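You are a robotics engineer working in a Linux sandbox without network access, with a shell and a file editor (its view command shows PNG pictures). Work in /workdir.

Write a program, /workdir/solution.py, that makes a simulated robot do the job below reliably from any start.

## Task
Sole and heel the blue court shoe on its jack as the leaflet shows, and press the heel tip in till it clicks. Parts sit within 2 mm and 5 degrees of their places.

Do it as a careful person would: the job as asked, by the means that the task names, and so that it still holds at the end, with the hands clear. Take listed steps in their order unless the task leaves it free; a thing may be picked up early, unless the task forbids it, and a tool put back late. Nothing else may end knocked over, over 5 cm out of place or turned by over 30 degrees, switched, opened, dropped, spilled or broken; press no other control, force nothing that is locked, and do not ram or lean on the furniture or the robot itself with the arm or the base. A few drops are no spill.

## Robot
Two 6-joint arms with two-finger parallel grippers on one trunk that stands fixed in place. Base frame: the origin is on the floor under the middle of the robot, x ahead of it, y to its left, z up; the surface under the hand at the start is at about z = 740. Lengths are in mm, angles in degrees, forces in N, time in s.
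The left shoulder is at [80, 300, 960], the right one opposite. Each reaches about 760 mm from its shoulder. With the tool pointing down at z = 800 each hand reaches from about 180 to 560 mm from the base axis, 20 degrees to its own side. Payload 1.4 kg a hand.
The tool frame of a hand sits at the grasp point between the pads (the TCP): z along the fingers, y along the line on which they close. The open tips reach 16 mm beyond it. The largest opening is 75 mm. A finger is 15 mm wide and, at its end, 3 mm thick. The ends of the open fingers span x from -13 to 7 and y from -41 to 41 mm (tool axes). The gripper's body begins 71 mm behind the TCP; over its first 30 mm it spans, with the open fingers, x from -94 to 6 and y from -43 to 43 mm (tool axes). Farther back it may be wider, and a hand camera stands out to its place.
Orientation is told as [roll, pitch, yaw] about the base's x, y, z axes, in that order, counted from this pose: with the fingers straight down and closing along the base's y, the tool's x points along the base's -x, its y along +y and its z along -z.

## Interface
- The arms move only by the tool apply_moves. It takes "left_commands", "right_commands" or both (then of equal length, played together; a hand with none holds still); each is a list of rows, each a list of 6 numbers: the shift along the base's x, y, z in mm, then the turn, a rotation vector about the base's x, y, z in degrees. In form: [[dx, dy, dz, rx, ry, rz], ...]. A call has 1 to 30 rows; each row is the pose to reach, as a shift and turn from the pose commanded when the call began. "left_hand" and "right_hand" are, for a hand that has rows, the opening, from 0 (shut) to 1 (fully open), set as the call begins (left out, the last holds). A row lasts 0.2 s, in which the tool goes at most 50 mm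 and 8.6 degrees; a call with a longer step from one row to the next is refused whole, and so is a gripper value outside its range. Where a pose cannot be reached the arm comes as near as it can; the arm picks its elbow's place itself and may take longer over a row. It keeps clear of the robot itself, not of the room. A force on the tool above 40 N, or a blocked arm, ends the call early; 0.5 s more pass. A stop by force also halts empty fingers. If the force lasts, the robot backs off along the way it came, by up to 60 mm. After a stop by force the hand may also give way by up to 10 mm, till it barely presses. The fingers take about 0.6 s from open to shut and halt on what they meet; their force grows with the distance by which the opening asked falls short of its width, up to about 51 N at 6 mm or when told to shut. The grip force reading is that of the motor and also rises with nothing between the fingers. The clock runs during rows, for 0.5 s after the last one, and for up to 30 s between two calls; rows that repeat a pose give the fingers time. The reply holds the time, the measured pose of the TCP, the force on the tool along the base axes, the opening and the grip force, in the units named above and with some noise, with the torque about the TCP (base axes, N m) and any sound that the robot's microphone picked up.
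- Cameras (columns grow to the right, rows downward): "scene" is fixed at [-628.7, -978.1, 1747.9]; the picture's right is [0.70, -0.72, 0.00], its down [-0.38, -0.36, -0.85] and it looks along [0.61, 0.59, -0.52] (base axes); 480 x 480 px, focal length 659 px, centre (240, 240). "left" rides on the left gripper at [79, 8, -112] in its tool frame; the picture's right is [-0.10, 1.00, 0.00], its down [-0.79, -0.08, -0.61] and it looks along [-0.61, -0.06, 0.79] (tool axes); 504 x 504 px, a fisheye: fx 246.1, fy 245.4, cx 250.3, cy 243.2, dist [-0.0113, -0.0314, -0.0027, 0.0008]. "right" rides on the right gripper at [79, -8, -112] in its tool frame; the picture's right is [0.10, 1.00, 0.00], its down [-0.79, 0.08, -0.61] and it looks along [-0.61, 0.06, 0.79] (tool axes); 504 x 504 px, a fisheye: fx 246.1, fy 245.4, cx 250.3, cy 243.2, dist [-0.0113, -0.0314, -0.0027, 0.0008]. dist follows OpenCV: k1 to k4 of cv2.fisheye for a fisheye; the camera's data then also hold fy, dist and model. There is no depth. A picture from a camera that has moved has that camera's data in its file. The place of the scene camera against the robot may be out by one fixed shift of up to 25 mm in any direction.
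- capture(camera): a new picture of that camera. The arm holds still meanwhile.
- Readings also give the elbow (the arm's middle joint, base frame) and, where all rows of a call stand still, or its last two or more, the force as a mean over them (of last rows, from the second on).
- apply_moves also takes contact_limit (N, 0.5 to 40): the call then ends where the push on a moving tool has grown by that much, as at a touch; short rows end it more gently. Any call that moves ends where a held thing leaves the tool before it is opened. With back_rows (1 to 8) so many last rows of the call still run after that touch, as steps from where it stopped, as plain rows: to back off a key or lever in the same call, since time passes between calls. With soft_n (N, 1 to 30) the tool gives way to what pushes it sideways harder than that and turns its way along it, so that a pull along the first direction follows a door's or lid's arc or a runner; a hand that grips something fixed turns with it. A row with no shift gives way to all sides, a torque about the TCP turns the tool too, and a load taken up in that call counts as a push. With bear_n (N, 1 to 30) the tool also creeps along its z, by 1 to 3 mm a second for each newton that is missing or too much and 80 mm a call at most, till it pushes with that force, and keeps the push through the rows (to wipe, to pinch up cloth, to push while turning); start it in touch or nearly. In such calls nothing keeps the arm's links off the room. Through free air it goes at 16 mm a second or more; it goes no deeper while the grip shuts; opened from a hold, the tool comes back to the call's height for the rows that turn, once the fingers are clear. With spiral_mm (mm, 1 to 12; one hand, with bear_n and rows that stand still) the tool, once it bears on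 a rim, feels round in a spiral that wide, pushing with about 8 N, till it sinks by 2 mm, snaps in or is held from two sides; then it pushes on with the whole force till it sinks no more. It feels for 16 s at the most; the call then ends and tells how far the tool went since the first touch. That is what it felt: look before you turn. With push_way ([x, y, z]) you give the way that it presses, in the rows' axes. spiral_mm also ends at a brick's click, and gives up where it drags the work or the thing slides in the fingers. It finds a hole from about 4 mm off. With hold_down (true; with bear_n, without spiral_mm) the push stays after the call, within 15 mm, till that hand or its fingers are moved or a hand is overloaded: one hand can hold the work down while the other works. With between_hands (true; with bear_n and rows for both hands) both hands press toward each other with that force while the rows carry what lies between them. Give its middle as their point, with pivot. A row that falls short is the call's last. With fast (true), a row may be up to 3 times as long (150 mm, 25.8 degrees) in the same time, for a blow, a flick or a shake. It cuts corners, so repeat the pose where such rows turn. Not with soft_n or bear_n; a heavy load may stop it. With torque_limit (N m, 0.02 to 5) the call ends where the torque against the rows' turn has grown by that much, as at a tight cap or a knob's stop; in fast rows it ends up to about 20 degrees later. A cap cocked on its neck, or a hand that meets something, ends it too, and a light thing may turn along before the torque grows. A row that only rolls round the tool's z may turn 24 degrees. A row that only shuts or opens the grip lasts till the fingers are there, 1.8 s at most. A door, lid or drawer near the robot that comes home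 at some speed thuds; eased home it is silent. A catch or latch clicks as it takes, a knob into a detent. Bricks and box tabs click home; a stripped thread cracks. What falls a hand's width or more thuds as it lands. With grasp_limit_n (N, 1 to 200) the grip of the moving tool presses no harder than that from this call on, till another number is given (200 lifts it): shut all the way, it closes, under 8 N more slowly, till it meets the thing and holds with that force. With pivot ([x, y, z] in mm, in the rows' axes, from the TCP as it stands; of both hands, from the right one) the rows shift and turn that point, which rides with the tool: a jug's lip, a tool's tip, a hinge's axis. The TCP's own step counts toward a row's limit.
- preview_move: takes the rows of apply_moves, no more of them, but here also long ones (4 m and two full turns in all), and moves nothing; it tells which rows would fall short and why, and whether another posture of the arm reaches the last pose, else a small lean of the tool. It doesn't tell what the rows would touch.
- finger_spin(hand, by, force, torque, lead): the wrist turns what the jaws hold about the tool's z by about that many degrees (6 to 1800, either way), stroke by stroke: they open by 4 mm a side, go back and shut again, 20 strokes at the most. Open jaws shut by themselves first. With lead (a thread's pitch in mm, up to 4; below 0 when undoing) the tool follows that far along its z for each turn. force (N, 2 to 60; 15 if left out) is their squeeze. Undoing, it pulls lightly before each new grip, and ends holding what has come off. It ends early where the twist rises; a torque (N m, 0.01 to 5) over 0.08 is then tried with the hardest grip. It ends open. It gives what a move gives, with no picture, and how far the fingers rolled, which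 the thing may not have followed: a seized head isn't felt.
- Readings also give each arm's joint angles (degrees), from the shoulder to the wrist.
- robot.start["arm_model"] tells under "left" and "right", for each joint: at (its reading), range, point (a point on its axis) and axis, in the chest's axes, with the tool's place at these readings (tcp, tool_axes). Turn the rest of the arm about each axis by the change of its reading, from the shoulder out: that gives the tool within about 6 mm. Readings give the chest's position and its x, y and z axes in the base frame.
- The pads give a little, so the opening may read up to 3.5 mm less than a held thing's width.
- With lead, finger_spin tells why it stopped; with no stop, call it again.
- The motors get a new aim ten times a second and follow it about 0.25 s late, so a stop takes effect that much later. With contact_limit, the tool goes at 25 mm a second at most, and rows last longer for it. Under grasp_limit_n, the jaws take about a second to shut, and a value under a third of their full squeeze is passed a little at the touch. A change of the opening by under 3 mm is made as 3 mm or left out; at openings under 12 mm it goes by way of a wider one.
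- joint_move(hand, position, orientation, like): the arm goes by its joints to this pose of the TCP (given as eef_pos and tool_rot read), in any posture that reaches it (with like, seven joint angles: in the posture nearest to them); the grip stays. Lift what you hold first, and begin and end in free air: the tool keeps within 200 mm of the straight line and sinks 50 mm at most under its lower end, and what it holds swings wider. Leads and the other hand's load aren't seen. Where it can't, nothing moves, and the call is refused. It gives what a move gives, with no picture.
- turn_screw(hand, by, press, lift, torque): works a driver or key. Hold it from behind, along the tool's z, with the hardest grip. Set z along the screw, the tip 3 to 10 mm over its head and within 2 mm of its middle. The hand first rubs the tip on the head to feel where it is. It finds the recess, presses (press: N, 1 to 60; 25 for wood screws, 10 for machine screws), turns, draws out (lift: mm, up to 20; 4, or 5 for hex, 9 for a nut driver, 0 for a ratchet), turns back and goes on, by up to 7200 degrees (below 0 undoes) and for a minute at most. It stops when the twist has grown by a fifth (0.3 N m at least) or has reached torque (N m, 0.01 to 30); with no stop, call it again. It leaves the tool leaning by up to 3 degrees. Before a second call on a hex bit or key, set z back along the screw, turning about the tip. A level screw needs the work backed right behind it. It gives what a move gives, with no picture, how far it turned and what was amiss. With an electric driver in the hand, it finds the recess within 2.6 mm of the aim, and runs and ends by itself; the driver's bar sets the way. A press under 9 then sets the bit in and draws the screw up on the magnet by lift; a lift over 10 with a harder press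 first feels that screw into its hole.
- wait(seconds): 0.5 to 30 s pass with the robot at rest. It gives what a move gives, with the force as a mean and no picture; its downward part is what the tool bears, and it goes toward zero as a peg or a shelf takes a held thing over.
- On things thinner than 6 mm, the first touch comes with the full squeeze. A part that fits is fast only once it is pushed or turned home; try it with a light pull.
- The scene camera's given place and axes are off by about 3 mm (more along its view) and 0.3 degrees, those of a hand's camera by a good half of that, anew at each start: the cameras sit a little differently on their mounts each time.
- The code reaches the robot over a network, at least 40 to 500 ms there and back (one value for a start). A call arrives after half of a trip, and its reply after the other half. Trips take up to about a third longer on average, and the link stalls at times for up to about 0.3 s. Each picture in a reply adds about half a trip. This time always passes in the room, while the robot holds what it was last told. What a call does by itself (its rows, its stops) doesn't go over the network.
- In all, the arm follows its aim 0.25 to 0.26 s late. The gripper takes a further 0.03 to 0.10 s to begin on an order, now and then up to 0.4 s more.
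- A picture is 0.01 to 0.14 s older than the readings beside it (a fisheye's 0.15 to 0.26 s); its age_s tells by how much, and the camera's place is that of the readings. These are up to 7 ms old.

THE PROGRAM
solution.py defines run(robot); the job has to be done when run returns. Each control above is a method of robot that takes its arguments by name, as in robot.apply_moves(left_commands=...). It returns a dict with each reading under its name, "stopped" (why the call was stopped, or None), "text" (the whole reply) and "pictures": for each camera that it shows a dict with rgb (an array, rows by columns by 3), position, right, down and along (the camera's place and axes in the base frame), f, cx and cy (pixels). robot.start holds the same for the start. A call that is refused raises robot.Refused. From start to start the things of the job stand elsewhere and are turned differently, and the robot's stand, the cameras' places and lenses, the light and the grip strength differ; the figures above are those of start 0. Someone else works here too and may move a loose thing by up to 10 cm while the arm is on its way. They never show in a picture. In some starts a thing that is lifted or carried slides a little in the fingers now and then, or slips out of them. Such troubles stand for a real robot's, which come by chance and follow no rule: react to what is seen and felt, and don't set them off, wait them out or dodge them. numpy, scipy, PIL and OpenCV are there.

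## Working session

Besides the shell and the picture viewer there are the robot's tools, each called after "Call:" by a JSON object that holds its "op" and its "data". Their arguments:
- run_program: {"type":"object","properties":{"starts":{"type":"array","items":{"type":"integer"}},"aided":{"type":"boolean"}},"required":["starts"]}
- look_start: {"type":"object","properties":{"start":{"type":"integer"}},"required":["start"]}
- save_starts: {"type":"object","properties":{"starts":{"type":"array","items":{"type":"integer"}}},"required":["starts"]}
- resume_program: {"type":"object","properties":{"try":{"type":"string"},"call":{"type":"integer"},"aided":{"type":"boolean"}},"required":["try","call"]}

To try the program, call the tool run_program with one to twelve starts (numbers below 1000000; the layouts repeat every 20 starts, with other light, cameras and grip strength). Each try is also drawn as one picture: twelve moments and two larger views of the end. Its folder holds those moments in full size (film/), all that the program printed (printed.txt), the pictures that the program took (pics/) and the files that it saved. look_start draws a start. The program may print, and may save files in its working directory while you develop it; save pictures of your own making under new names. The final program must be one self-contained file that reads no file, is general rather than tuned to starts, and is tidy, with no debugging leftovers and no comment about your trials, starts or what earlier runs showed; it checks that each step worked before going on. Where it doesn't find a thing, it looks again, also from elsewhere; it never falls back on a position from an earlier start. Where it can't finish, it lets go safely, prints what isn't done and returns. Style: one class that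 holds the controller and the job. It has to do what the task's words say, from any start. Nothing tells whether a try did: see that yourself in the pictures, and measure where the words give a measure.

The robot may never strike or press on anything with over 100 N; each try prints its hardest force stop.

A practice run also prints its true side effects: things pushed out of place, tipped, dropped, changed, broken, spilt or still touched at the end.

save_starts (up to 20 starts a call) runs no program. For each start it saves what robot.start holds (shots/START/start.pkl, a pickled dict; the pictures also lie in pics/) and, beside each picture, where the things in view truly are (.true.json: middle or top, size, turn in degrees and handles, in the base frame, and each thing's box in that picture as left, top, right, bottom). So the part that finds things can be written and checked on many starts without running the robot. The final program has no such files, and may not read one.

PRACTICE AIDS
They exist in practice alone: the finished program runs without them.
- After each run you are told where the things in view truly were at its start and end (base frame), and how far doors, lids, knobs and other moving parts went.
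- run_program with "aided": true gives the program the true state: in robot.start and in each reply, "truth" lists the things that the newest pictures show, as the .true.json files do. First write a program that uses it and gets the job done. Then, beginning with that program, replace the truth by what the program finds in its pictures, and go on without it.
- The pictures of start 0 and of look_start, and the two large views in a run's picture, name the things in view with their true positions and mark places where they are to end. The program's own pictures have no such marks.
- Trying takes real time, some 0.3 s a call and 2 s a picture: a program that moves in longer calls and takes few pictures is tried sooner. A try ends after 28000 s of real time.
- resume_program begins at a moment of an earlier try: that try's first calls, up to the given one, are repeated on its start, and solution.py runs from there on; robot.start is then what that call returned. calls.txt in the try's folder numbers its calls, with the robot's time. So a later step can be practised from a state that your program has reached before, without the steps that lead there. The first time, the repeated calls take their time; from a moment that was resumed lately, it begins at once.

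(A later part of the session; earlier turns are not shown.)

Call:
{"op": "run_program", "data": {"starts": [41,42,43,44,45,48,49,51,54,55,56,58], "aided": true}}

```text
start 41: the program ran to its end; ended at 965 s after 522 calls; force stops 0; side effects: none; picture: runs/018_start41/film.png
truly, at the start (base frame, mm): steel shank middle [412.0, 174.0, 779.0], turned 177.0 degrees; leather sole middle [369.0, 97.0, 782.0], turned 177.0 degrees; cork filler middle [301.0, -170.0, 759.0], turned 175.0 degrees; rubber tread middle [431.0, -180.0, 760.0], turned 175.0 degrees; block heel middle [435.0, -269.0, 764.0], turned 175.0 degrees; heel plate middle [361.0, -263.0, 759.0], turned 175.0 degrees; heel tip middle [248.0, -245.0, 755.0], turned -47.0 degrees; white strap middle [385.0, -355.0, 744.0]; white strap end middle [473.0, -354.0, 746.0], turned -90.0 degrees; parts board middle [366.0, -215.0, 752.0], turned -95.0 degrees; tagged party shoe middle [340.0, 400.0, 760.0], turned -2.0 degrees; white strap end middle [297.0, -354.0, 746.0], turned -90.0 degrees; black strap middle [385.0, -414.0, 743.0]; black strap end middle [496.0, -414.0, 746.0], turned -90.0 degrees; black strap end middle [274.0, -414.0, 746.0], turned -90.0 degrees; sole rest middle [370.0, 122.0, 770.0], turned 177.0 degrees
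truly, at the end (base frame, mm): leather sole middle [375.0, -30.0, 869.0], turned -180.0 degrees; rubber tread middle [302.0, -27.0, 892.0], turned 180.0 degrees; block heel middle [466.0, -30.0, 867.0], turned 180.0 degrees; heel plate middle [467.0, -30.0, 884.0], turned 180.0 degrees; heel tip middle [441.0, -133.0, 749.0], turned -70.0 degrees; white strap end middle [297.0, -354.0, 746.0], turned -90.0 degrees; white strap middle [385.0, -355.0, 744.0]; parts board middle [366.0, -215.0, 752.0], turned -95.0 degrees; tagged party shoe middle [340.0, 400.0, 760.0], turned -2.0 degrees; black strap middle [385.0, -414.0, 743.0]; black strap end middle [274.0, -414.0, 746.0], turned -90.0 degrees; white strap end middle [473.0, -354.0, 746.0], turned -90.0 degrees; sole rest middle [370.0, 122.0, 770.0], turned 177.0 degrees; black strap end middle [496.0, -414.0, 746.0], turned -90.0 degrees; unsoled court shoe middle [375.0, -29.0, 830.0], turned -180.0 degrees; cork sandal sole middle [385.0, -519.0, 760.0], turned 0.0 degrees
truly, parts that move: pink shoe box right lid wing turns from 90 (shut) to 0 (open) degrees: 0 at the start, 0 to 0 on the way, 0 at the end; pink shoe box right back ear turns from 90 (shut) to 0 (open) degrees: 0 at the start, 0 to 0 on the way, 0 at the end; pink shoe box lid turns from 90 (shut) to 0 (open) degrees: -0 at the start, -0 to -0 on the way, -0 at the end; pink shoe box right inner wall turns from 90 (shut) to 0 (open) degrees: 0 at the start, 0 to 0 on the way, 0 at the end; pink shoe box right outer wall turns from 90 (shut) to 0 (open) degrees: 0 at the start, 0 to 0 on the way, 0 at the end; pink shoe box right wall top turns from 90 (shut) to 0 (open) degrees: 0 at the start, 0 to 0 on the way, 0 at the end; pink shoe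 box back wall turns from 90 (shut) to 0 (open) degrees: -0 at the start, -0 to -0 on the way, -0 at the end
Trying again: the tip had to be laid aside.
Trying again: no hand can take the tip.
Trying again: no hand can take the tip.
Trying again: no hand can take the tip.
Trying again: no hand can take the tip.
Trying again: no hand can take the tip.
Trying again: no hand can take the tip.
Trying again: no hand can take the tip.
Trying again: no hand can take the tip.
Trying again: no hand can take the tip.
Trying again: no hand can take the tip.
Trying again: no hand can take the tip.
Trying again: no hand can take the tip.
Trying again: no hand can take the tip.
Trying again: no hand can take the tip.
Trying again: no hand can take the tip.
Trying again: no hand can take the tip.
Trying again: no hand can take the tip.
Trying again: no hand can take the tip.
Not done: tip.

start 42: the program ran to its end; ended at 948 s after 567 calls; force stops 0; side effects: bo tip is still touched; picture: runs/018_start42/film.png
truly, at the start (base frame, mm): steel shank middle [500.0, 305.0, 779.0], turned -177.0 degrees; leather sole middle [464.0, 224.0, 782.0], turned -177.0 degrees; cork filler middle [389.0, -41.0, 759.0], turned 179.0 degrees; rubber tread middle [519.0, -42.0, 760.0], turned 179.0 degrees; block heel middle [571.0, -199.0, 756.0], turned 7.0 degrees; heel plate middle [455.0, -129.0, 759.0], turned 179.0 degrees; heel tip middle [326.0, -113.0, 748.0], turned 78.0 degrees; black strap end middle [374.0, -314.0, 746.0], turned -90.0 degrees; white strap end middle [397.0, -254.0, 746.0], turned -90.0 degrees; sole rest middle [463.0, 250.0, 770.0], turned -177.0 degrees; black strap middle [485.0, -314.0, 743.0]; white strap middle [485.0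, -255.0, 744.0]; cork sandal sole middle [485.0, -419.0, 760.0], turned 0.0 degrees; white strap end middle [573.0, -254.0, 746.0], turned -90.0 degrees; black strap end middle [596.0, -314.0, 746.0], turned -90.0 degrees; tagged party shoe middle [440.0, 500.0, 760.0], turned -2.0 degrees
truly, at the end (base frame, mm): leather sole middle [476.0, 71.0, 869.0], turned 180.0 degrees; rubber tread middle [402.0, 73.0, 892.0], turned 180.0 degrees; block heel middle [566.0, 70.0, 867.0], turned 180.0 degrees; heel plate middle [567.0, 70.0, 884.0], turned 180.0 degrees; heel tip middle [557.0, 75.0, 925.0], turned 180.0 degrees; unsoled court shoe middle [475.0, 71.0, 830.0], turned 180.0 degrees; leaflet middle [696.0, 70.0, 873.0], turned -90.0 degrees; parts board middle [456.0, -81.0, 752.0], turned -91.0 degrees; sole rest middle [464.0, 248.0, 770.0], turned -178.0 degrees; white strap end middle [573.0, -254.0, 746.0], turned -90.0 degrees; white strap middle [485.0, -255.0, 744.0]; white strap end middle [397.0, -254.0, 746.0], turned -90.0 degrees; black strap middle [485.0, -314.0, 743.0]; black strap end middle [596.0, -314.0, 746.0], turned -90.0 degrees; black strap end middle [374.0, -314.0, 746.0], turned -90.0 degrees; cork sandal sole middle [485.0, -419.0, 760.0], turned 0.0 degrees
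truly, parts that move: pink shoe box right inner wall turns from 90 (shut) to 0 (open) degrees: 0 at the start, 0 to 0 on the way, 0 at the end; pink shoe box right wall top turns from 90 (shut) to 0 (open) degrees: 0 at the start, 0 to 0 on the way, 0 at the end; pink shoe box right back ear turns from 90 (shut) to 0 (open) degrees: 0 at the start, 0 to 0 on the way, 0 at the end
Trying again: the tip does not go on.
Trying again: the tip does not go on.
dev cap

start 43: the program ran to its end; ended at 608 s after 418 calls; force stops 1, the hardest at 40 N; side effects: none; picture: runs/018_start43/film.png
truly, at the start (base frame, mm): steel shank middle [444.0, 133.0, 779.0], turned -176.0 degrees; leather sole middle [411.0, 52.0, 782.0], turned -176.0 degrees; cork filler middle [341.0, -178.0, 759.0], turned 177.0 degrees; rubber tread middle [471.0, -185.0, 760.0], turned 177.0 degrees; block heel middle [483.0, -356.0, 756.0], turned -128.0 degrees; heel plate middle [404.0, -269.0, 759.0], turned 177.0 degrees; heel tip middle [350.0, -267.0, 757.0], turned 152.0 degrees; tagged party shoe middle [390.0, 350.0, 760.0], turned -2.0 degrees; parts board middle [407.0, -221.0, 752.0], turned -93.0 degrees; white strap end middle [347.0, -404.0, 746.0], turned -90.0 degrees; white strap middle [435.0, -405.0, 744.0]; black strap middle [435.0, -464.0, 743.0]; pink shoe box right lid wing middle [399.0, 464.0, 741.0], turned to 0.0 degrees (shut 90.0, open 0.0); black strap end middle [324.0, -464.0, 746.0], turned -90.0 degrees; unsoled court shoe middle [425.0, -79.0, 830.0], turned -180.0 degrees; pink shoe box right back ear middle [297.0, 449.0, 741.0], turned to 0.0 degrees (shut 90.0, open 0.0)
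truly, at the end (base frame, mm): leather sole middle [426.0, -80.0, 869.0], turned -180.0 degrees; rubber tread middle [352.0, -77.0, 892.0], turned -180.0 degrees; block heel middle [516.0, -80.0, 867.0], turned -180.0 degrees; heel plate middle [517.0, -80.0, 884.0], turned -180.0 degrees; heel tip middle [516.0, -80.0, 884.0], turned 180.0 degrees; tagged party shoe middle [390.0, 350.0, 760.0], turned -2.0 degrees; parts board middle [407.0, -221.0, 752.0], turned -93.0 degrees; white strap end middle [347.0, -404.0, 746.0], turned -90.0 degrees; white strap middle [435.0, -405.0, 744.0]; unsoled court shoe middle [425.0, -79.0, 830.0], turned -180.0 degrees; black strap end middle [324.0, -464.0, 746.0], turned -90.0 degrees; pink shoe box right lid wing middle [399.0, 464.0, 741.0], turned to 0.0 degrees (shut 90.0, open 0.0); pink shoe box right inner wall middle [198.0, 376.0, 741.0], turned to 0.0 degrees (shut 90.0, open 0.0); black strap middle [435.0, -464.0, 743.0]; white strap end middle [523.0, -404.0, 746.0], turned -90.0 degrees; sole rest middle [409.0, 77.0, 770.0], turned -176.0 degrees
truly, parts that move: pink shoe box right lid wing turns from 90 (shut) to 0 (open) degrees: 0 at the start, 0 to 0 on the way, 0 at the end; pink shoe box right back ear turns from 90 (shut) to 0 (open) degrees: 0 at the start, 0 to 0 on the way, 0 at the end; pink shoe box right wall top turns from 90 (shut) to 0 (open) degrees: 0 at the start, 0 to 0 on the way, 0 at the end; pink shoe box right outer wall turns from 90 (shut) to 0 (open) degrees: 0 at the start, 0 to 0 on the way, 0 at the end; pink shoe box right front ear turns from 90 (shut) to 0 (open) degrees: -0 at the start, -0 to -0 on the way, -0 at the end; pink shoe box right inner wall turns from 90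 (shut) to 0 (open) degrees: 0 at the start, 0 to 0 on the way, 0 at the end; pink shoe box lid turns from 90 (shut) to 0 (open) degrees: -0 at the start, -0 to -0 on the way, -0 at the end
Trying again: the sole has left the fingers.
Trying again: the plate does not seem to sit right.
The shoe is soled and heeled, and the tip has clicked home.

start 44: the program ran to its end; ended at 827 s after 486 calls; force stops 0; side effects: none; picture: runs/018_start44/film.png
truly, at the start (base frame, mm): steel shank middle [542.0, 294.0, 779.0], turned -179.0 degrees; leather sole middle [504.0, 215.0, 782.0], turned -179.0 degrees; cork filler middle [454.0, -49.0, 759.0], turned -179.0 degrees; rubber tread middle [584.0, -47.0, 760.0], turned -179.0 degrees; block heel middle [399.0, -215.0, 756.0], turned -2.0 degrees; heel plate middle [523.0, -136.0, 759.0], turned -179.0 degrees; heel tip middle [557.0, -231.0, 748.0], turned -108.0 degrees; black strap end middle [424.0, -314.0, 746.0], turned -90.0 degrees; white strap end middle [447.0, -254.0, 746.0], turned -90.0 degrees; sole rest middle [504.0, 240.0, 770.0], turned -179.0 degrees; black strap middle [535.0, -314.0, 743.0]; white strap middle [535.0, -255.0, 744.0]; cork sandal sole middle [535.0, -419.0, 760.0], turned 0.0 degrees; tagged party shoe middle [490.0, 500.0, 760.0], turned -2.0 degrees; white strap end middle [623.0, -254.0, 746.0], turned -89.0 degrees; unsoled court shoe middle [525.0, 71.0, 830.0], turned -180.0 degrees
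truly, at the end (base frame, mm): leather sole middle [526.0, 71.0, 869.0], turned -180.0 degrees; rubber tread middle [452.0, 73.0, 892.0], turned -180.0 degrees; block heel middle [616.0, 69.0, 867.0], turned 179.0 degrees; heel plate middle [617.0, 70.0, 884.0], turned -179.0 degrees; heel tip middle [616.0, 70.0, 884.0], turned 180.0 degrees; black strap end middle [424.0, -314.0, 746.0], turned -90.0 degrees; white strap end middle [447.0, -254.0, 746.0], turned -91.0 degrees; sole rest middle [504.0, 240.0, 770.0], turned -179.0 degrees; black strap middle [535.0, -314.0, 743.0]; white strap middle [535.0, -255.0, 744.0]; cork sandal sole middle [535.0, -419.0, 760.0], turned 0.0 degrees; unsoled court shoe middle [525.0, 71.0, 830.0], turned 180.0 degrees; tagged party shoe middle [490.0, 500.0, 760.0], turned -2.0 degrees; parts board middle [523.0, -87.0, 752.0], turned -90.0 degrees; white strap end middle [623.0, -254.0, 746.0], turned -89.0 degrees; black strap end middle [646.0, -314.0, 746.0], turned -90.0 degrees
truly, parts that move: pink shoe box right outer wall turns from 90 (shut) to 0 (open) degrees: 0 at the start, 0 to 0 on the way, 0 at the end; pink shoe box right lid wing turns from 90 (shut) to 0 (open) degrees: 0 at the start, 0 to 0 on the way, 0 at the end
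Trying again: the shank does not seem to sit right.
Trying again: the heel has left the fingers.
The shoe is soled and heeled, and the tip has clicked home.

start 45: the program ran to its end; ended at 853 s after 548 calls; force stops 0; side effects: none; picture: runs/018_start45/film.png
truly, at the start (base frame, mm): steel shank middle [411.0, 176.0, 779.0], turned 175.0 degrees; leather sole middle [365.0, 101.0, 782.0], turned 175.0 degrees; cork filler middle [297.0, -139.0, 759.0], turned 179.0 degrees; rubber tread middle [427.0, -142.0, 760.0], turned 179.0 degrees; block heel middle [437.0, -231.0, 764.0], turned 179.0 degrees; heel plate middle [362.0, -229.0, 759.0], turned 179.0 degrees; heel tip middle [255.0, -231.0, 756.0], turned 87.0 degrees; white strap middle [385.0, -355.0, 744.0]; white strap end middle [473.0, -354.0, 746.0], turned -90.0 degrees; tagged party shoe middle [340.0, 400.0, 760.0], turned -2.0 degrees; white strap end middle [297.0, -354.0, 746.0], turned -90.0 degrees; black strap middle [385.0, -414.0, 743.0]; parts board middle [364.0, -181.0, 752.0], turned -91.0 degrees; black strap end middle [496.0, -414.0, 746.0], turned -90.0 degrees; black strap end middle [274.0, -414.0, 746.0], turned -90.0 degrees; sole rest middle [367.0, 127.0, 770.0], turned 175.0 degrees
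truly, at the end (base frame, mm): leather sole middle [375.0, -29.0, 869.0], turned 180.0 degrees; rubber tread middle [302.0, -27.0, 893.0], turned 180.0 degrees; block heel middle [466.0, -30.0, 867.0], turned 180.0 degrees; heel plate middle [466.0, -30.0, 884.0], turned 180.0 degrees; heel tip middle [466.0, -30.0, 884.0], turned 180.0 degrees; white strap end middle [297.0, -354.0, 746.0], turned -90.0 degrees; tagged party shoe middle [340.0, 400.0, 760.0], turned -2.0 degrees; white strap middle [385.0, -355.0, 744.0]; parts board middle [364.0, -181.0, 752.0], turned -91.0 degrees; black strap middle [385.0, -414.0, 743.0]; black strap end middle [274.0, -414.0, 746.0], turned -90.0 degrees; white strap end middle [473.0, -354.0, 746.0], turned -90.0 degrees; sole rest middle [367.0, 126.0, 770.0], turned 175.0 degrees; black strap end middle [496.0, -414.0, 746.0], turned -90.0 degrees; unsoled court shoe middle [375.0, -29.0, 830.0], turned 180.0 degrees; cork sandal sole middle [385.0, -519.0, 760.0], turned 0.0 degrees
truly, parts that move: pink shoe box right lid wing turns from 90 (shut) to 0 (open) degrees: 0 at the start, 0 to 0 on the way, 0 at the end; pink shoe box right back ear turns from 90 (shut) to 0 (open) degrees: 0 at the start, 0 to 0 on the way, 0 at the end; pink shoe box right inner wall turns from 90 (shut) to 0 (open) degrees: 0 at the start, 0 to 0 on the way, 0 at the end; pink shoe box right wall top turns from 90 (shut) to 0 (open) degrees: 0 at the start, 0 to 0 on the way, 0 at the end; pink shoe box right outer wall turns from 90 (shut) to 0 (open) degrees: 0 at the start, 0 to 0 on the way, 0 at the end
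Trying again: the heel has left the fingers.
Trying again: the plate does not seem to sit right.
The shoe is soled and heeled, and the tip has clicked home.

start 48: the program ran to its end; ended at 897 s after 558 calls; force stops 0; side effects: none; picture: runs/018_start48/film.png
truly, at the start (base frame, mm): steel shank middle [448.0, 190.0, 779.0], turned -179.0 degrees; leather sole middle [410.0, 111.0, 782.0], turned -179.0 degrees; cork filler middle [357.0, -148.0, 759.0], turned 180.0 degrees; rubber tread middle [487.0, -148.0, 760.0], turned 180.0 degrees; block heel middle [448.0, -319.0, 756.0], turned 97.0 degrees; heel plate middle [424.0, -236.0, 759.0], turned 180.0 degrees; heel tip middle [362.0, -310.0, 750.0], turned 6.0 degrees; white strap middle [435.0, -355.0, 744.0]; white strap end middle [347.0, -354.0, 746.0], turned -90.0 degrees; tagged party shoe middle [390.0, 400.0, 760.0], turned -2.0 degrees; parts board middle [425.0, -188.0, 752.0], turned -90.0 degrees; black strap middle [435.0, -414.0, 743.0]; black strap end middle [324.0, -414.0, 746.0], turned -90.0 degrees; white strap end middle [523.0, -354.0, 746.0], turned -90.0 degrees; sole rest middle [410.0, 136.0, 770.0], turned -179.0 degrees; cork sandal sole middle [435.0, -519.0, 760.0], turned 0.0 degrees
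truly, at the end (base frame, mm): leather sole middle [426.0, -29.0, 869.0], turned -180.0 degrees; rubber tread middle [352.0, -28.0, 892.0], turned -180.0 degrees; block heel middle [516.0, -30.0, 867.0], turned -180.0 degrees; heel plate middle [517.0, -30.0, 884.0], turned -180.0 degrees; heel tip middle [516.0, -30.0, 884.0], turned 180.0 degrees; white strap end middle [347.0, -354.0, 746.0], turned -90.0 degrees; tagged party shoe middle [390.0, 400.0, 760.0], turned -2.0 degrees; black strap end middle [324.0, -414.0, 746.0], turned -90.0 degrees; white strap middle [435.0, -355.0, 744.0]; parts board middle [425.0, -188.0, 752.0], turned -90.0 degrees; black strap middle [435.0, -414.0, 743.0]; sole rest middle [410.0, 136.0, 770.0], turned -179.0 degrees; pink shoe box right inner wall middle [198.0, 426.0, 741.0], turned to 0.0 degrees (shut 90.0, open 0.0); white strap end middle [523.0, -354.0, 746.0], turned -90.0 degrees; pink shoe box right back ear middle [297.0, 499.0, 741.0], turned to 0.0 degrees (shut 90.0, open 0.0); pink shoe box right wall top middle [198.0, 460.0, 741.0], turned to 0.0 degrees (shut 90.0, open 0.0)
truly, parts that move: pink shoe box right inner wall turns from 90 (shut) to 0 (open) degrees: 0 at the start, 0 to 0 on the way, 0 at the end; pink shoe box right back ear turns from 90 (shut) to 0 (open) degrees: 0 at the start, 0 to 0 on the way, 0 at the end; pink shoe box right wall top turns from 90 (shut) to 0 (open) degrees: 0 at the start, 0 to 0 on the way, 0 at the end; pink shoe box right lid wing turns from 90 (shut) to 0 (open) degrees: 0 at the start, 0 to 0 on the way, 0 at the end; pink shoe box right outer wall turns from 90 (shut) to 0 (open) degrees: 0 at the start, 0 to 0 on the way, 0 at the end
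Trying again: the tip does not go on.
Trying again: the tip does not go on.
Trying again: the left hand finds no free way.
The shoe is soled and heeled, and the tip has clicked home.

start 49: the program ran to its end; ended at 913 s after 478 calls; force stops 0; side effects: bo tip is still touched; picture: runs/018_start49/film.png
truly, at the start (base frame, mm): steel shank middle [459.0, 324.0, 779.0], turned -178.0 degrees; leather sole middle [423.0, 244.0, 782.0], turned -178.0 degrees; cork filler middle [357.0, 2.0, 759.0], turned -180.0 degrees; rubber tread middle [487.0, 2.0, 760.0], turned -180.0 degrees; block heel middle [367.0, -151.0, 756.0], turned -99.0 degrees; heel plate middle [424.0, -86.0, 759.0], turned -180.0 degrees; heel tip middle [325.0, -61.0, 757.0], turned 8.0 degrees; sole rest middle [422.0, 269.0, 770.0], turned -178.0 degrees; cork sandal sole middle [435.0, -369.0, 760.0], turned 0.0 degrees; black strap middle [435.0, -264.0, 743.0]; black strap end middle [324.0, -264.0, 746.0], turned -90.0 degrees; white strap middle [435.0, -205.0, 744.0]; white strap end middle [347.0, -204.0, 746.0], turned -90.0 degrees; unsoled court shoe middle [425.0, 121.0, 830.0], turned -180.0 degrees; black strap end middle [546.0, -264.0, 746.0], turned -90.0 degrees; white strap end middle [523.0, -204.0, 746.0], turned -90.0 degrees
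truly, at the end (base frame, mm): leather sole middle [425.0, 120.0, 869.0], turned 179.0 degrees; rubber tread middle [352.0, 122.0, 893.0], turned 179.0 degrees; block heel middle [516.0, 118.0, 867.0], turned 179.0 degrees; heel plate middle [516.0, 118.0, 885.0], turned 179.0 degrees; heel tip middle [516.0, 118.0, 894.0], turned 179.0 degrees; unsoled court shoe middle [425.0, 121.0, 830.0], turned 179.0 degrees; leaflet middle [647.0, 146.0, 873.0], turned -90.0 degrees; sole rest middle [422.0, 269.0, 770.0], turned -178.0 degrees; parts board middle [425.0, -38.0, 752.0], turned -90.0 degrees; white strap end middle [523.0, -204.0, 746.0], turned -90.0 degrees; white strap middle [435.0, -205.0, 744.0]; black strap end middle [546.0, -264.0, 746.0], turned -90.0 degrees; black strap middle [435.0, -264.0, 743.0]; black strap end middle [324.0, -264.0, 746.0], turned -90.0 degrees
truly, parts that move: pink shoe box right inner wall turns from 90 (shut) to 0 (open) degrees: 0 at the start, 0 to 0 on the way, 0 at the end; pink shoe box right wall top turns from 90 (shut) to 0 (open) degrees: 0 at the start, 0 to 0 on the way, 0 at the end
Trying again: the shank does not seem to sit right.
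Trying again: the tip does not go on.
dev cap

start 51: the program ran to its end; ended at 931 s after 480 calls; force stops 0; side effects: bo tip is still touched; picture: runs/018_start51/film.png
truly, at the start (base frame, mm): steel shank middle [512.0, 260.0, 779.0], turned -180.0 degrees; leather sole middle [473.0, 181.0, 782.0], turned -180.0 degrees; cork filler middle [396.0, -93.0, 759.0], turned 180.0 degrees; rubber tread middle [526.0, -94.0, 760.0], turned 180.0 degrees; block heel middle [534.0, -232.0, 761.0], turned 143.0 degrees; heel plate middle [462.0, -182.0, 759.0], turned 180.0 degrees; heel tip middle [393.0, -228.0, 749.0], turned 19.0 degrees; white strap end middle [397.0, -304.0, 746.0], turned -90.0 degrees; black strap end middle [374.0, -364.0, 746.0], turned -90.0 degrees; white strap middle [485.0, -305.0, 744.0]; black strap middle [485.0, -364.0, 743.0]; sole rest middle [472.0, 207.0, 770.0], turned -180.0 degrees; tagged party shoe middle [440.0, 450.0, 760.0], turned -2.0 degrees; white strap end middle [573.0, -304.0, 746.0], turned -90.0 degrees; parts board middle [463.0, -134.0, 752.0], turned -90.0 degrees; cork sandal sole middle [485.0, -469.0, 760.0], turned 0.0 degrees
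truly, at the end (base frame, mm): leather sole middle [475.0, 22.0, 869.0], turned -179.0 degrees; rubber tread middle [401.0, 23.0, 892.0], turned -179.0 degrees; block heel middle [566.0, 22.0, 867.0], turned -179.0 degrees; heel plate middle [566.0, 23.0, 885.0], turned -179.0 degrees; heel tip middle [565.0, 23.0, 953.0], turned -179.0 degrees; unsoled court shoe middle [475.0, 20.0, 830.0], turned -179.0 degrees; leaflet middle [696.0, 20.0, 873.0], turned -90.0 degrees; sole rest middle [473.0, 206.0, 770.0], turned -180.0 degrees; parts board middle [463.0, -134.0, 752.0], turned -90.0 degrees; white strap end middle [573.0, -304.0, 746.0], turned -90.0 degrees; white strap middle [485.0, -305.0, 744.0]; white strap end middle [397.0, -304.0, 746.0], turned -90.0 degrees; black strap end middle [596.0, -364.0, 746.0], turned -90.0 degrees; black strap middle [485.0, -364.0, 743.0]
truly, parts that move: pink shoe box right inner wall turns from 90 (shut) to 0 (open) degrees: 0 at the start, 0 to 0 on the way, 0 at the end; pink shoe box right wall top turns from 90 (shut) to 0 (open) degrees: 0 at the start, 0 to 0 on the way, 0 at the end; pink shoe box right back ear turns from 90 (shut) to 0 (open) degrees: 0 at the start, 0 to 0 on the way, 0 at the end; pink shoe box right outer wall turns from 90 (shut) to 0 (open) degrees: 0 at the start, 0 to 0 on the way, 0 at the end; pink shoe box right lid wing turns from 90 (shut) to 0 (open) degrees: 0 at the start, 0 to 0 on the way, 0 at the end
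Trying again: the tip does not go on.
dev cap

start 54: the program ran to its end; ended at 653 s after 385 calls; force stops 0; side effects: none; picture: runs/018_start54/film.png
truly, at the start (base frame, mm): steel shank middle [443.0, 331.0, 779.0], turned -171.0 degrees; leather sole middle [416.0, 248.0, 782.0], turned -171.0 degrees; cork filler middle [355.0, 21.0, 759.0], turned 178.0 degrees; rubber tread middle [484.0, 16.0, 760.0], turned 178.0 degrees; block heel middle [435.0, -158.0, 756.0], turned 84.0 degrees; heel plate middle [419.0, -70.0, 759.0], turned 178.0 degrees; heel tip middle [360.0, -107.0, 750.0], turned 121.0 degrees; sole rest middle [412.0, 273.0, 770.0], turned -171.0 degrees; cork sandal sole middle [435.0, -369.0, 760.0], turned 0.0 degrees; black strap middle [435.0, -264.0, 743.0]; black strap end middle [324.0, -264.0, 746.0], turned -90.0 degrees; white strap middle [435.0, -205.0, 744.0]; white strap end middle [347.0, -204.0, 746.0], turned -90.0 degrees; unsoled court shoe middle [425.0, 121.0, 830.0], turned -180.0 degrees; black strap end middle [546.0, -264.0, 746.0], turned -90.0 degrees; white strap end middle [523.0, -204.0, 746.0], turned -90.0 degrees
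truly, at the end (base frame, mm): leather sole middle [425.0, 120.0, 869.0], turned -180.0 degrees; rubber tread middle [351.0, 122.0, 892.0], turned -179.0 degrees; block heel middle [516.0, 120.0, 867.0], turned -180.0 degrees; heel plate middle [516.0, 120.0, 884.0], turned -179.0 degrees; heel tip middle [516.0, 120.0, 884.0], turned 180.0 degrees; black strap end middle [324.0, -264.0, 746.0], turned -90.0 degrees; sole rest middle [413.0, 272.0, 770.0], turned -171.0 degrees; cork sandal sole middle [435.0, -369.0, 760.0], turned 0.0 degrees; unsoled court shoe middle [425.0, 121.0, 830.0], turned -180.0 degrees; white strap end middle [347.0, -204.0, 746.0], turned -90.0 degrees; black strap middle [435.0, -264.0, 743.0]; white strap middle [435.0, -205.0, 744.0]; white strap end middle [523.0, -204.0, 746.0], turned -90.0 degrees; black strap end middle [546.0, -264.0, 746.0], turned -90.0 degrees; tagged party shoe middle [390.0, 550.0, 760.0], turned -2.0 degrees; pattern card middle [664.0, -370.0, 860.0], turned -90.0 degrees
truly, parts that move: pink shoe box right inner wall turns from 90 (shut) to 0 (open) degrees: 0 at the start, 0 to 0 on the way, 0 at the end
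Trying again: the tread does not seem to sit right.
The shoe is soled and heeled, and the tip has clicked home.

start 55: the program ran to its end; ended at 848 s after 584 calls; force stops 0; side effects: none; picture: runs/018_start55/film.png
truly, at the start (base frame, mm): steel shank middle [515.0, 323.0, 779.0], turned 180.0 degrees; leather sole middle [475.0, 245.0, 782.0], turned 180.0 degrees; cork filler middle [384.0, 14.0, 759.0], turned -179.0 degrees; rubber tread middle [514.0, 17.0, 760.0], turned -179.0 degrees; block heel middle [528.0, -71.0, 764.0], turned -179.0 degrees; heel plate middle [453.0, -72.0, 759.0], turned -179.0 degrees; heel tip middle [462.0, -154.0, 748.0], turned 99.0 degrees; black strap end middle [374.0, -264.0, 746.0], turned -90.0 degrees; sole rest middle [475.0, 270.0, 770.0], turned -180.0 degrees; cork sandal sole middle [485.0, -369.0, 760.0], turned 0.0 degrees; white strap end middle [397.0, -204.0, 746.0], turned -90.0 degrees; black strap middle [485.0, -264.0, 743.0]; white strap middle [485.0, -205.0, 744.0]; unsoled court shoe middle [475.0, 121.0, 830.0], turned -180.0 degrees; black strap end middle [596.0, -264.0, 746.0], turned -90.0 degrees; white strap end middle [573.0, -204.0, 746.0], turned -90.0 degrees
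truly, at the end (base frame, mm): leather sole middle [476.0, 121.0, 869.0], turned 180.0 degrees; rubber tread middle [402.0, 122.0, 892.0], turned 180.0 degrees; block heel middle [566.0, 120.0, 867.0], turned 180.0 degrees; heel plate middle [566.0, 120.0, 884.0], turned 179.0 degrees; heel tip middle [566.0, 120.0, 884.0], turned 180.0 degrees; black strap end middle [374.0, -264.0, 746.0], turned -90.0 degrees; white strap end middle [397.0, -204.0, 746.0], turned -90.0 degrees; sole rest middle [476.0, 270.0, 770.0], turned 180.0 degrees; cork sandal sole middle [485.0, -369.0, 760.0], turned 0.0 degrees; black strap middle [485.0, -264.0, 743.0]; unsoled court shoe middle [475.0, 121.0, 830.0], turned 180.0 degrees; white strap middle [485.0, -205.0, 744.0]; white strap end middle [573.0, -204.0, 746.0], turned -90.0 degrees; black strap end middle [596.0, -264.0, 746.0], turned -90.0 degrees; tagged party shoe middle [440.0, 550.0, 760.0], turned -2.0 degrees; pink shoe box right inner wall middle [248.0, 576.0, 741.0], turned to 0.0 degrees (shut 90.0, open 0.0)
truly, parts that move: pink shoe box right inner wall turns from 90 (shut) to 0 (open) degrees: 0 at the start, 0 to 0 on the way, 0 at the end
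Trying again: the plate does not seem to sit right.
Trying again: the tip does not go on.
The shoe is soled and heeled, and the tip has clicked home.

start 56: the program ran to its end; ended at 1128 s after 784 calls; force stops 0; side effects: bo tip is still touched; picture: runs/018_start56/film.png
truly, at the start (base frame, mm): steel shank middle [454.0, 225.0, 779.0], turned 178.0 degrees; leather sole middle [412.0, 147.0, 782.0], turned 178.0 degrees; cork filler middle [357.0, -98.0, 759.0], turned -180.0 degrees; rubber tread middle [487.0, -98.0, 760.0], turned -180.0 degrees; block heel middle [500.0, -243.0, 760.0], turned 137.0 degrees; heel plate middle [424.0, -186.0, 759.0], turned -180.0 degrees; heel tip middle [390.0, -241.0, 748.0], turned 4.0 degrees; white strap middle [435.0, -305.0, 744.0]; white strap end middle [347.0, -304.0, 746.0], turned -90.0 degrees; black strap middle [435.0, -364.0, 743.0]; black strap end middle [324.0, -364.0, 746.0], turned -90.0 degrees; white strap end middle [523.0, -304.0, 746.0], turned -90.0 degrees; sole rest middle [413.0, 172.0, 770.0], turned 178.0 degrees; tagged party shoe middle [390.0, 450.0, 760.0], turned -2.0 degrees; black strap end middle [546.0, -364.0, 746.0], turned -90.0 degrees; parts board middle [425.0, -138.0, 752.0], turned -90.0 degrees
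truly, at the end (base frame, mm): leather sole middle [426.0, 20.0, 869.0], turned 180.0 degrees; rubber tread middle [351.0, 23.0, 893.0], turned 180.0 degrees; block heel middle [516.0, 18.0, 867.0], turned 179.0 degrees; heel plate middle [517.0, 19.0, 884.0], turned 180.0 degrees; heel tip middle [345.0, -191.0, 784.0], turned 61.0 degrees; parts board middle [428.0, -136.0, 752.0], turned -90.0 degrees; white strap end middle [347.0, -304.0, 746.0], turned -90.0 degrees; white strap middle [435.0, -305.0, 744.0]; black strap end middle [324.0, -364.0, 746.0], turned -90.0 degrees; black strap middle [435.0, -364.0, 743.0]; white strap end middle [523.0, -304.0, 746.0], turned -90.0 degrees; unsoled court shoe middle [425.0, 21.0, 830.0], turned 180.0 degrees; cork sandal sole middle [435.0, -469.0, 760.0], turned 0.0 degrees; leaflet middle [646.0, 20.0, 873.0], turned -90.0 degrees; sole rest middle [414.0, 172.0, 770.0], turned 178.0 degrees; pattern card middle [664.0, -470.0, 860.0], turned -90.0 degrees
truly, parts that move: pink shoe box right inner wall turns from 90 (shut) to 0 (open) degrees: 0 at the start, 0 to 0 on the way, 0 at the end; pink shoe box right back ear turns from 90 (shut) to 0 (open) degrees: 0 at the start, 0 to 0 on the way, 0 at the end; pink shoe box right wall top turns from 90 (shut) to 0 (open) degrees: 0 at the start, 0 to 0 on the way, 0 at the end; pink shoe box right lid wing turns from 90 (shut) to 0 (open) degrees: 0 at the start, 0 to 0 on the way, 0 at the end
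Trying again: the sole has left the fingers.
Trying again: the fingers do not get round the plate.
Trying again: the tip does not sit in its holder.
Trying again: the tip does not sit in its holder.
Trying again: the tip does not sit in its holder.
Trying again: the tip does not sit in its holder.
Trying again: the tip does not sit in its holder.
Trying again: the tip does not sit in its holder.
Trying again: the tip does not sit in its holder.
Trying again: the tip does not sit in its holder.
Trying again: the tip does not sit in its holder.
Trying again: the tip does not sit in its holder.
Trying again: the tip does not sit in its holder.
Trying again: the tip does not sit in its holder.
Trying again: the tip does not sit in its holder.
dev cap

start 58: the program ran to its end; ended at 959 s after 590 calls; force stops 0; side effects: none; picture: runs/018_start58/film.png
truly, at the start (base frame, mm): steel shank middle [554.0, 200.0, 779.0], turned -178.0 degrees; leather sole middle [517.0, 120.0, 782.0], turned -178.0 degrees; cork filler middle [448.0, -134.0, 759.0], turned -178.0 degrees; rubber tread middle [578.0, -130.0, 760.0], turned -178.0 degrees; block heel middle [606.0, -294.0, 756.0], turned 66.0 degrees; heel plate middle [518.0, -220.0, 759.0], turned -178.0 degrees; heel tip middle [446.0, -331.0, 748.0], turned -91.0 degrees; white strap end middle [476.0, -352.0, 746.0], turned -91.0 degrees; black strap end middle [424.0, -414.0, 746.0], turned -90.0 degrees; tagged party shoe middle [490.0, 400.0, 760.0], turned -2.0 degrees; pink shoe box right inner wall middle [298.0, 426.0, 741.0], turned to 0.0 degrees (shut 90.0, open 0.0); white strap middle [564.0, -354.0, 744.0]; parts board middle [517.0, -172.0, 752.0], turned -88.0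 degrees; black strap middle [535.0, -414.0, 743.0]; sole rest middle [516.0, 145.0, 770.0], turned -178.0 degrees; pink shoe box right wall top middle [298.0, 460.0, 741.0], turned to 0.0 degrees (shut 90.0, open 0.0)
truly, at the end (base frame, mm): leather sole middle [526.0, -29.0, 869.0], turned -180.0 degrees; rubber tread middle [452.0, -28.0, 892.0], turned 180.0 degrees; block heel middle [616.0, -29.0, 867.0], turned -180.0 degrees; heel plate middle [617.0, -30.0, 884.0], turned 179.0 degrees; heel tip middle [616.0, -30.0, 884.0], turned 180.0 degrees; black strap end middle [424.0, -414.0, 746.0], turned -90.0 degrees; white strap end middle [476.0, -352.0, 746.0], turned -91.0 degrees; pink shoe box right inner wall middle [298.0, 426.0, 741.0], turned to 0.0 degrees (shut 90.0, open 0.0); tagged party shoe middle [490.0, 400.0, 760.0], turned -2.0 degrees; parts board middle [517.0, -172.0, 752.0], turned -88.0 degrees; black strap middle [535.0, -414.0, 743.0]; white strap middle [564.0, -354.0, 744.0]; sole rest middle [516.0, 145.0, 770.0], turned -178.0 degrees; pink shoe box right lid wing middle [499.0, 514.0, 741.0], turned to 0.0 degrees (shut 90.0, open 0.0); cork sandal sole middle [535.0, -519.0, 760.0], turned 0.0 degrees; unsoled court shoe middle [525.0, -29.0, 830.0], turned -180.0 degrees
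truly, parts that move: pink shoe box right inner wall turns from 90 (shut) to 0 (open) degrees: 0 at the start, 0 to 0 on the way, 0 at the end; pink shoe box right wall top turns from 90 (shut) to 0 (open) degrees: 0 at the start, 0 to 0 on the way, 0 at the end; pink shoe box right lid wing turns from 90 (shut) to 0 (open) degrees: 0 at the start, 0 to 0 on the way, 0 at the end; pink shoe box right outer wall turns from 90 (shut) to 0 (open) degrees: 0 at the start, 0 to 0 on the way, 0 at the end; pink shoe box right back ear turns from 90 (shut) to 0 (open) degrees: 0 at the start, 0 to 0 on the way, 0 at the end
Trying again: the shank is not seen where it was.
Trying again: the shank is not seen where it was.
Trying again: the tip is not seen where it was.
Trying again: the tip does not go on.
The shoe is soled and heeled, and the tip has clicked home.
```

```bash
cd /workdir
for r in runs/018_start*; do echo -n "${r#runs/018_start} "; grep -E "MOUNT|END" $r/trace.txt | awk '{if($2=="MOUNT") printf "%s:%d/%d ",substr($3,1,3),$5,$7; else printf "END %d/%d",$4,$6}'; echo; done; grep -h " anchor" runs/018_start4[1-4]/trace.txt | head -12; grep -H REPLY runs/018_start*/trace.txt | cut -c10-170 | head -50
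```

```text
41 sha:54/154 cor:105/339 sol:155/522 tre:222/793 hee:275/1028 pla:333/1243 tip:389/1423 END 964/2698
42 sha:68/190 cor:165/485 sol:229/712 tre:300/996 hee:363/1249 pla:507/1634 tip:578/1861 END 947/3611
43 sha:57/160 cor:127/398 sol:181/598 tre:316/1093 hee:370/1288 pla:419/1449 tip:490/1681 END 608/2290
44 sha:69/152 cor:161/448 sol:218/662 tre:312/1016 hee:373/1237 pla:554/1688 tip:612/1868 END 826/2559
45 sha:58/146 cor:138/415 sol:200/644 tre:298/1038 hee:371/1278 pla:500/1655 tip:635/2051 END 852/3021
48 sha:65/153 cor:152/432 sol:207/643 tre:303/1024 hee:354/1221 pla:423/1423 tip:474/1606 END 896/3419
49 sha:71/194 cor:211/602 sol:276/841 tre:355/1131 hee:423/1375 pla:498/1587 tip:570/1816 END 913/3612
51 sha:71/197 cor:202/588 sol:267/823 tre:357/1165 hee:430/1411 pla:507/1651 tip:604/1951 END 930/3607
54 sha:64/161 cor:130/383 sol:188/591 tre:270/945 hee:411/1372 pla:471/1565 tip:543/1796 END 653/2260
55 sha:57/169 cor:161/471 sol:208/648 tre:260/878 hee:310/1109 pla:374/1333 tip:497/1715 END 848/3242
56 sha:54/158 cor:139/440 sol:194/658 tre:302/1072 hee:357/1282 pla:409/1451 tip:562/1817 END 1127/3600
58 sha:63/156 cor:191/607 sol:266/905 tre:370/1276 hee:424/1464 pla:571/1914 tip:631/2099 END 959/3502
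3  anchor l [-0.1 0.6 0.1] False 2.0s
19  anchor r [0.0 0.3 0.0] False 1.0s
3  anchor l [0.3 -0.1 -0.3] False 2.9s
19  anchor r [0.0 -0.3 0.0] False 1.1s
3  anchor l [0.1 0.6 0.1] False 1.9s
19  anchor r [0.0 0.7 -0.0] False 0.9s
142  anchor r [0.6 0.8 5.0] False 0.8s
417  anchor r [0.3 0.3 0.6] False 0.8s
3  anchor l [0.4 0.4 -0.6] False 2.6s
19  anchor r [0.0 0.0 0.0] False 1.0s
258  anchor l [-0.0 0.2 0.2] False 1.1s
484  anchor l [0.1 -0.7 1.7] False 2.5s
start43/trace.txt:140   REPLY ['stopped in row 4 (right hand): the held thing left the tool; the commanded pose is now the']
start43/trace.txt:410   REPLY ['heard: snap', 'stopped in row 2 (right hand): the force on the tool passed its limit at 40 N (the reading']
start44/trace.txt:256   REPLY ['stopped in row 6 (left hand): the held thing left the tool; the commanded pose is now the ']
start44/trace.txt:478   REPLY ['heard: snap', 'stopped in row 3 (left hand): the arm was blocked; the commanded pose is now the measured ']
start45/trace.txt:255   REPLY ['stopped in row 6 (right hand): the held thing left the tool; the commanded pose is now the']
start45/trace.txt:541   REPLY ['heard: snap']
start48/trace.txt:551   REPLY ['heard: snap']
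start54/trace.txt:378   REPLY ['heard: snap']
start55/trace.txt:577   REPLY ['heard: snap']
start56/trace.txt:152   REPLY ['stopped in row 5 (left hand): the held thing left the tool; the commanded pose is now the ']
start58/trace.txt:581   REPLY ['stopped in row 3 (right hand): the arm was blocked; the commanded pose is now the measured']
start58/trace.txt:582   REPLY ['heard: snap', 'stopped in row 7 (right hand): the arm was blocked; the commanded pose is now the measured']
```

```bash
cd /workdir && awk '/MOUNT tip/{p=1} p' runs/018_start51/trace.txt | awk '/FIT tip shoe/{p=1} p' | cut -c1-200 | sed 's/ | in / in /; s/\.0 / /g; s/\.0\]/]/' | head -90
```

```text
341 FIT tip shoe
342  travel r [571 10 937] miss [0 -6 3] 0.7s
343  look r sho! 0.48/25 tip 0.84/86 in [0.8 -0.2 0.9] [1 -1 1] off [0.5 -5.9 39.5 0.5 -6.2 39.5] r[-0.8 -0 -1] | T [567 14 924.0] t1 h-2
344   glide r [-0.8 -1.9 -2.8]
345  travel l [526 35 960] miss [-1 4 0] 0.0s
346  look l sho! 0.45/23 tip 0.82/52 in [0.4 -0.2 1.6] [0 -1 1] off [-0.9 -2.6 23.1 -0.9 -2.7 23.1] r[-0 0.1 -0.5] | T [566 19 907] t0 h-1
347  look r sho! 0.41/25 tip 0.88/87 in [0.4 -0.1 1.7] [0 -1 1] off [-1 -2.5 23.2 -1 -2.7 23.2] r[-0.1 0 -0.6] | T [565 19 907] t0 h-1
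348   slide r [1.1 2.5 -4.2] miss [-0.1 0 1.3] F [-3 -1 -1]
349  look l sho! 0.48/23 tip 0.86/53 in [0.4 -0.1 1.6] [0 -1 1] off [0.1 0 20.4 0.1 -0 20.4] r[-0 -0.1 -0.2] | T [567 21 904] t0 h0
350  look r sho! 0.47/25 tip 0.88/87 in [0.3 -0.1 1.7] [0 -1 1] off [0.3 -0.1 20.4 0.3 -0.1 20.4] r[-0.1 -0.2 -0.3] | T [567 21 904] t0 h0
350 THREAD tip
351   glide r [0.7 0.8 1]
352   glide r [-0.5 1 0.2]
353   glide r [-1 0.8 -2.4]
354   glide r [-1.6 -0.6 -0.8]
355   glide r [-0.5 0 -2.3]
356   glide r [0.8 0.6 -3.6]
357   glide r [-1.1 -1 0.9]
358   glide r [-0.8 0.3 1.5]
359  look l sho! 0.44/23 tip 0.85/50 in [0.3 -0.2 1.8] [-0 -1 0] off [-0.8 0.1 16 -0.8 0 16.1] r[0.2 -0.2 -0.1] | T [565 21 900] t0 h0
360  look r sho! 0.45/25 tip 0.87/87 in [0.3 -0.2 1.8] [-0 -1 0] off [-1 0.1 16 -1 0.1 16.1] r[0.1 -0.2 -0.1] | T [565 21 900] t0 h0
361   glide r [0.5 -0.5 3.7]
362   glide r [-0.9 0.6 -1]
363   glide r [1.1 0.6 -2.7]
364   glide r [-0.6 0 -0.9]
365   glide r [-0.7 -1.3 -0.9]
366   glide r [-0.6 0.3 1.8]
367  look l sho 0.57/22 tip 0.83/49 in [0.2 -0.2 2] [-0 -1 0] off [-0.1 -0.1 16.5 -0.1 -0.2 16.7] r[0.2 -0.5 -0.2] | T [566 21 900.0] t0 h0
368  look r sho 0.51/24 tip 0.86/87 in [0.2 -0.1 1.9] [-0 -1 0] off [0.1 -0.5 16.2 0.1 -0.6 16.3] r[0.1 -0.4 -0.4] | T [566 21 900] t0 h0
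369   slide r [0.1 0.5 -9.7] miss [1.6 0.1 6.6] F [0 0 1]
370  look l sho 0.52/19 tip 0.84/49 in [0.2 -0.1 2.1] [-0 -0 0] off [2 -0.1 13.2 2 -0.1 13.4] r[0.6 -0.8 0.1] | T [568 22 897] t1 h0
371  look r sho! 0.49/24 pla! 0.36/65 tip 0.85/87 in [0.2 -0.1 2.1] [-0 -1 0] off [1.8 -0.1 13.2 1.8 -0.1 13.4] r[0.3 -0.8 -0] | T [568 22 897.0] t1 h0
372   slide r [-1.5 0.1 -13.8] miss [-0.7 0.9 9.5] F [-7 -2 1]
373  look l tip 0.72/48 in [0.3 0.1 2.3] [-0 -1 0] off [-0.1 0.8 9.8 -0.1 1 9.9] r[0.7 -0.3 0.7] | T [566 23 894] t1 h1
374  look r sho 0.51/14 tip 0.86/78 in [0.2 -0.1 2] [-0 -1 0] off [-0 0.5 9.7 -0 0.6 9.8] r[0.6 -0.3 0.5] | T [566 23 894.0] t1 h1
375   slide r [0 0 9] miss [1.2 -1 1.6] F [2 1 -1]
376  look l sho 0.57/25 tip 0.74/54 in [0.2 -0.1 2.1] [-0 -1 0] off [0.9 -0.4 19.9 0.9 -0.3 19.9] r[0.7 -0.1 0.3] | T [566 23 904] t1 h1
377  look r sho 0.52/25 tip 0.86/87 in [0.2 -0.1 2] [-0 -1 0] off [0.5 -0.1 20 0.5 -0 20.1] r[0.7 -0.2 0.3] | T [566 23 904.0] t1 h1
378   glide r [-0.3 -0.7 -0.8]
379   glide r [-1.6 -0.5 0.1]
380   glide r [-0.9 -0.1 -1]
381   glide r [-0 -0 -0]
382  look l sho 0.58/22 tip 0.82/49 in [0.1 -0.1 2.2] [-0 -1 0] off [0.1 -0.6 15 0.1 -0.6 14.9] r[-0 0.3 -0.1] | T [566 22 899] t0 h0
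383  look r sho! 0.46/24 pla! 0.37/64 tip 0.86/87 in [0.2 -0.1 2.1] [-0 -1 0] off [0.5 -1.1 14.6 0.5 -1.1 14.5] r[-0.1 0.3 -0.3] | T [566 22 899] t0 h0
384   glide r [0.5 -0.4 -2.6]
385   glide r [1.5 0.5 3.8]
386   glide r [1.5 0.6 2.4]
387   glide r [0.1 -0.3 -3]
388   glide r [-1.8 -0.9 4]
389   glide r [-1.2 -0.2 1.2]
390   glide r [0 0.5 -2.2]
391   glide r [-0.7 0.1 0.7]
392  look l sho 0.58/22 tip 0.83/51 in [0.1 -0.1 2.3] [-0 -1 0] off [-0.6 -0.4 15.3 -0.6 -0.4 15.4] r[0.3 -0.1 0] | T [565 22 899.0] t0 h1
393  look r sho! 0.38/24 pla! 0.36/64 tip 0.86/87 in [0.1 -0.1 2.2] [-0 -1 0] off [-0.4 -0.7 15 -0.4 -0.7 15.1] r[0.2 -0.1 -0] | T [565 22 899.0] t0 h1
394   slide r [0.4 0.7 -8.5] miss [-0.1 -0.4 4.3] F [-1 -1 1]
395  look l tip 0.76/49 in [0.2 -0.1 2.3] [-1 -1 -0] off [0.1 -0.5 10.9 0.1 -0.6 11] r[0.1 -0.4 -0.3] | T [566 22 895.0] t0 h1
396  look r sho! 0.47/16 pla! 0.50/61 tip 0.86/82 in [0.1 -0.1 2.2] [-0 -1 0] off [0.1 -0.5 10.9 0.1 -0.5 11] r[0 -0.4 -0.1] | T [566 22 895.0] t0 h1
397   slide r [0.1 0.4 -11.5] miss [0.1 0.8 9.9] F [1 -1 2]
398  look l tip 0.80/49 in [0.1 -0.1 2.6] [-0 -0 0] off [0.5 0.6 9.8 0.5 0.7 10] r[1 -0.7 0.4] | T [566 23 894.0] t1 h1
399  look r sho 0.62/14 tip 0.87/78 in [0.2 -0.1 2.2] [-0 -1 0] off [0.1 0.5 9.8 0.1 0.6 9.9] r[0.8 -0.5 0.4] | T [566 23 894] t1 h1
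400   slide r [0 0 9] miss [1.1 -0.1 0.7] F [2 0 -0]
401  look l sho 0.59/23 tip 0.81/51 in [0.2 -0.1 2.2] [-1 -1 0] off [1.4 0.4 19.5 1.4 0.4 19.8] r[0.8 -0.9 0.1] | T [567 23 904] t1 h1
402  look r sho 0.55/25 tip 0.87/87 in [0.2 -0.2 2.1] [-0 -1 0] off [1.5 0.2 19.4 1.5 0.2 19.6] r[0.8 -0.8 0.1] | T [567 23 904] t1 h1
403   glide r [-0.1 0.3 -1.3]
404  look l sho 0.65/17 tip 0.77/51 in [0.1 -0.2 2.2] [-0 -1 0] off [-0.6 -0.8 13 -0.6 -0.8 13] r[-0.2 0.1 -0.0] | T [565 22 897.0] t0 h1
405  look r sho! 0.46/24 pla! 0.36/64 tip 0.86/87 in [0.2 -0.2 2.1] [-0 -1 0] off [-0.5 -1 12.9 -0.5 -1 12.9] r[-0.2 0.1 -0.1] | T [565 22 897] t0 h1
406   slide r [0.1 0.2 -6.4] miss [0.2 0.9 3.4] F [-1 -1 1]
407  look l tip 0.79/50 in [0.3 -0.1 2.2] [-0 -1 0] off [-0 0 10.4 -0 0.2 10.4] r[0.5 -0.2 0.5] | T [566 23 894] t0 h1
408  look r sho 0.51/17 tip 0.86/82 in [0.2 -0.2 2.1] [-0 -1 0] off [0.1 -0.2 10.2 0.1 -0.1 10.3] r[0.4 -0.2 0.5] | T [566 23 894] t0 h1
409   slide r [-0.5 -0.5 -10.7] miss [0.1 0.4 10.8] F [-4 -2 0]
410  look l tip 0.82/49 in [0.2 -0.2 2.1] [-0 -1 0] off [-0 -0.1 10.5 -0 -0.1 10.6] r[0.8 -0.3 0.1] | T [566 23 895] t1 h1
411  look r sho 0.59/16 tip 0.86/82 in [0.2 -0.2 2] [-0 -1 0] off [0 -0.4 10.4 0 -0.3 10.5] r[0.7 -0.3 0.1] | T [566 23 895.0] t1 h1
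412   slide r [0 0 9] miss [-1.2 1.8 -1.1] F [7 2 -0]
413  look l sho 0.59/22 tip 0.66/53 in [0.1 -0.2 2.1] [-0 -1 0] off [-1.1 0.9 18.4 -1.1 0.9 18.5] r[0.8 -0.2 0.2] | T [565 23 902] t1 h1
414  look r sho! 0.31/25 pla! 0.43/64 tip 0.86/87 in [0.2 -0.2 2] [-0 -1 0] off [-0.7 0 17.9 -0.7 -0 17.9] r[0.6 -0.2 -0.1] | T [565 23 902.0] t1 h1
415   glide r [1.7 -0 -2.2]
416   glide r [-0.5 0.5 -0.7]
417   glide r [-1.3 0.6 2.9]
418   glide r [0.7 1.6 1.2]
419   glide r [-0.8 0.3 -3.4]
420   glide r [-0.9 -0 -0.2]
421   glide r [-1.5 0.4 2.7]
422   glide r [1.2 0.5 0.9]
423   glide r [-0.3 -0.1 -4.1]
424   glide r [-0.8 -1 4.3]
425  look l sho! 0.41/25 tip 0.76/52 in [0.2 -0.3 2.3] [-0 -1 0] off [0 -1.6 18.8 0 -1.7 18.8] r[-0 -0.1 -0.3] | T [566 22 903] t0 h0
426  look r sho! 0.39/25 tip 0.86/87 in [0.1 -0.3 2.2] [-0 -1 0] off [0.1 -1.7 18.7 0.1 -1.8 18.7] r[-0.1 -0.1 -0.3] | T [566 22 903] t0 h0
427   glide r [-1.7 -0.9 1]
428   glide r [1.3 -0.4 -1.6]
429   glide r [-0.6 -0.7 -3.3]
```

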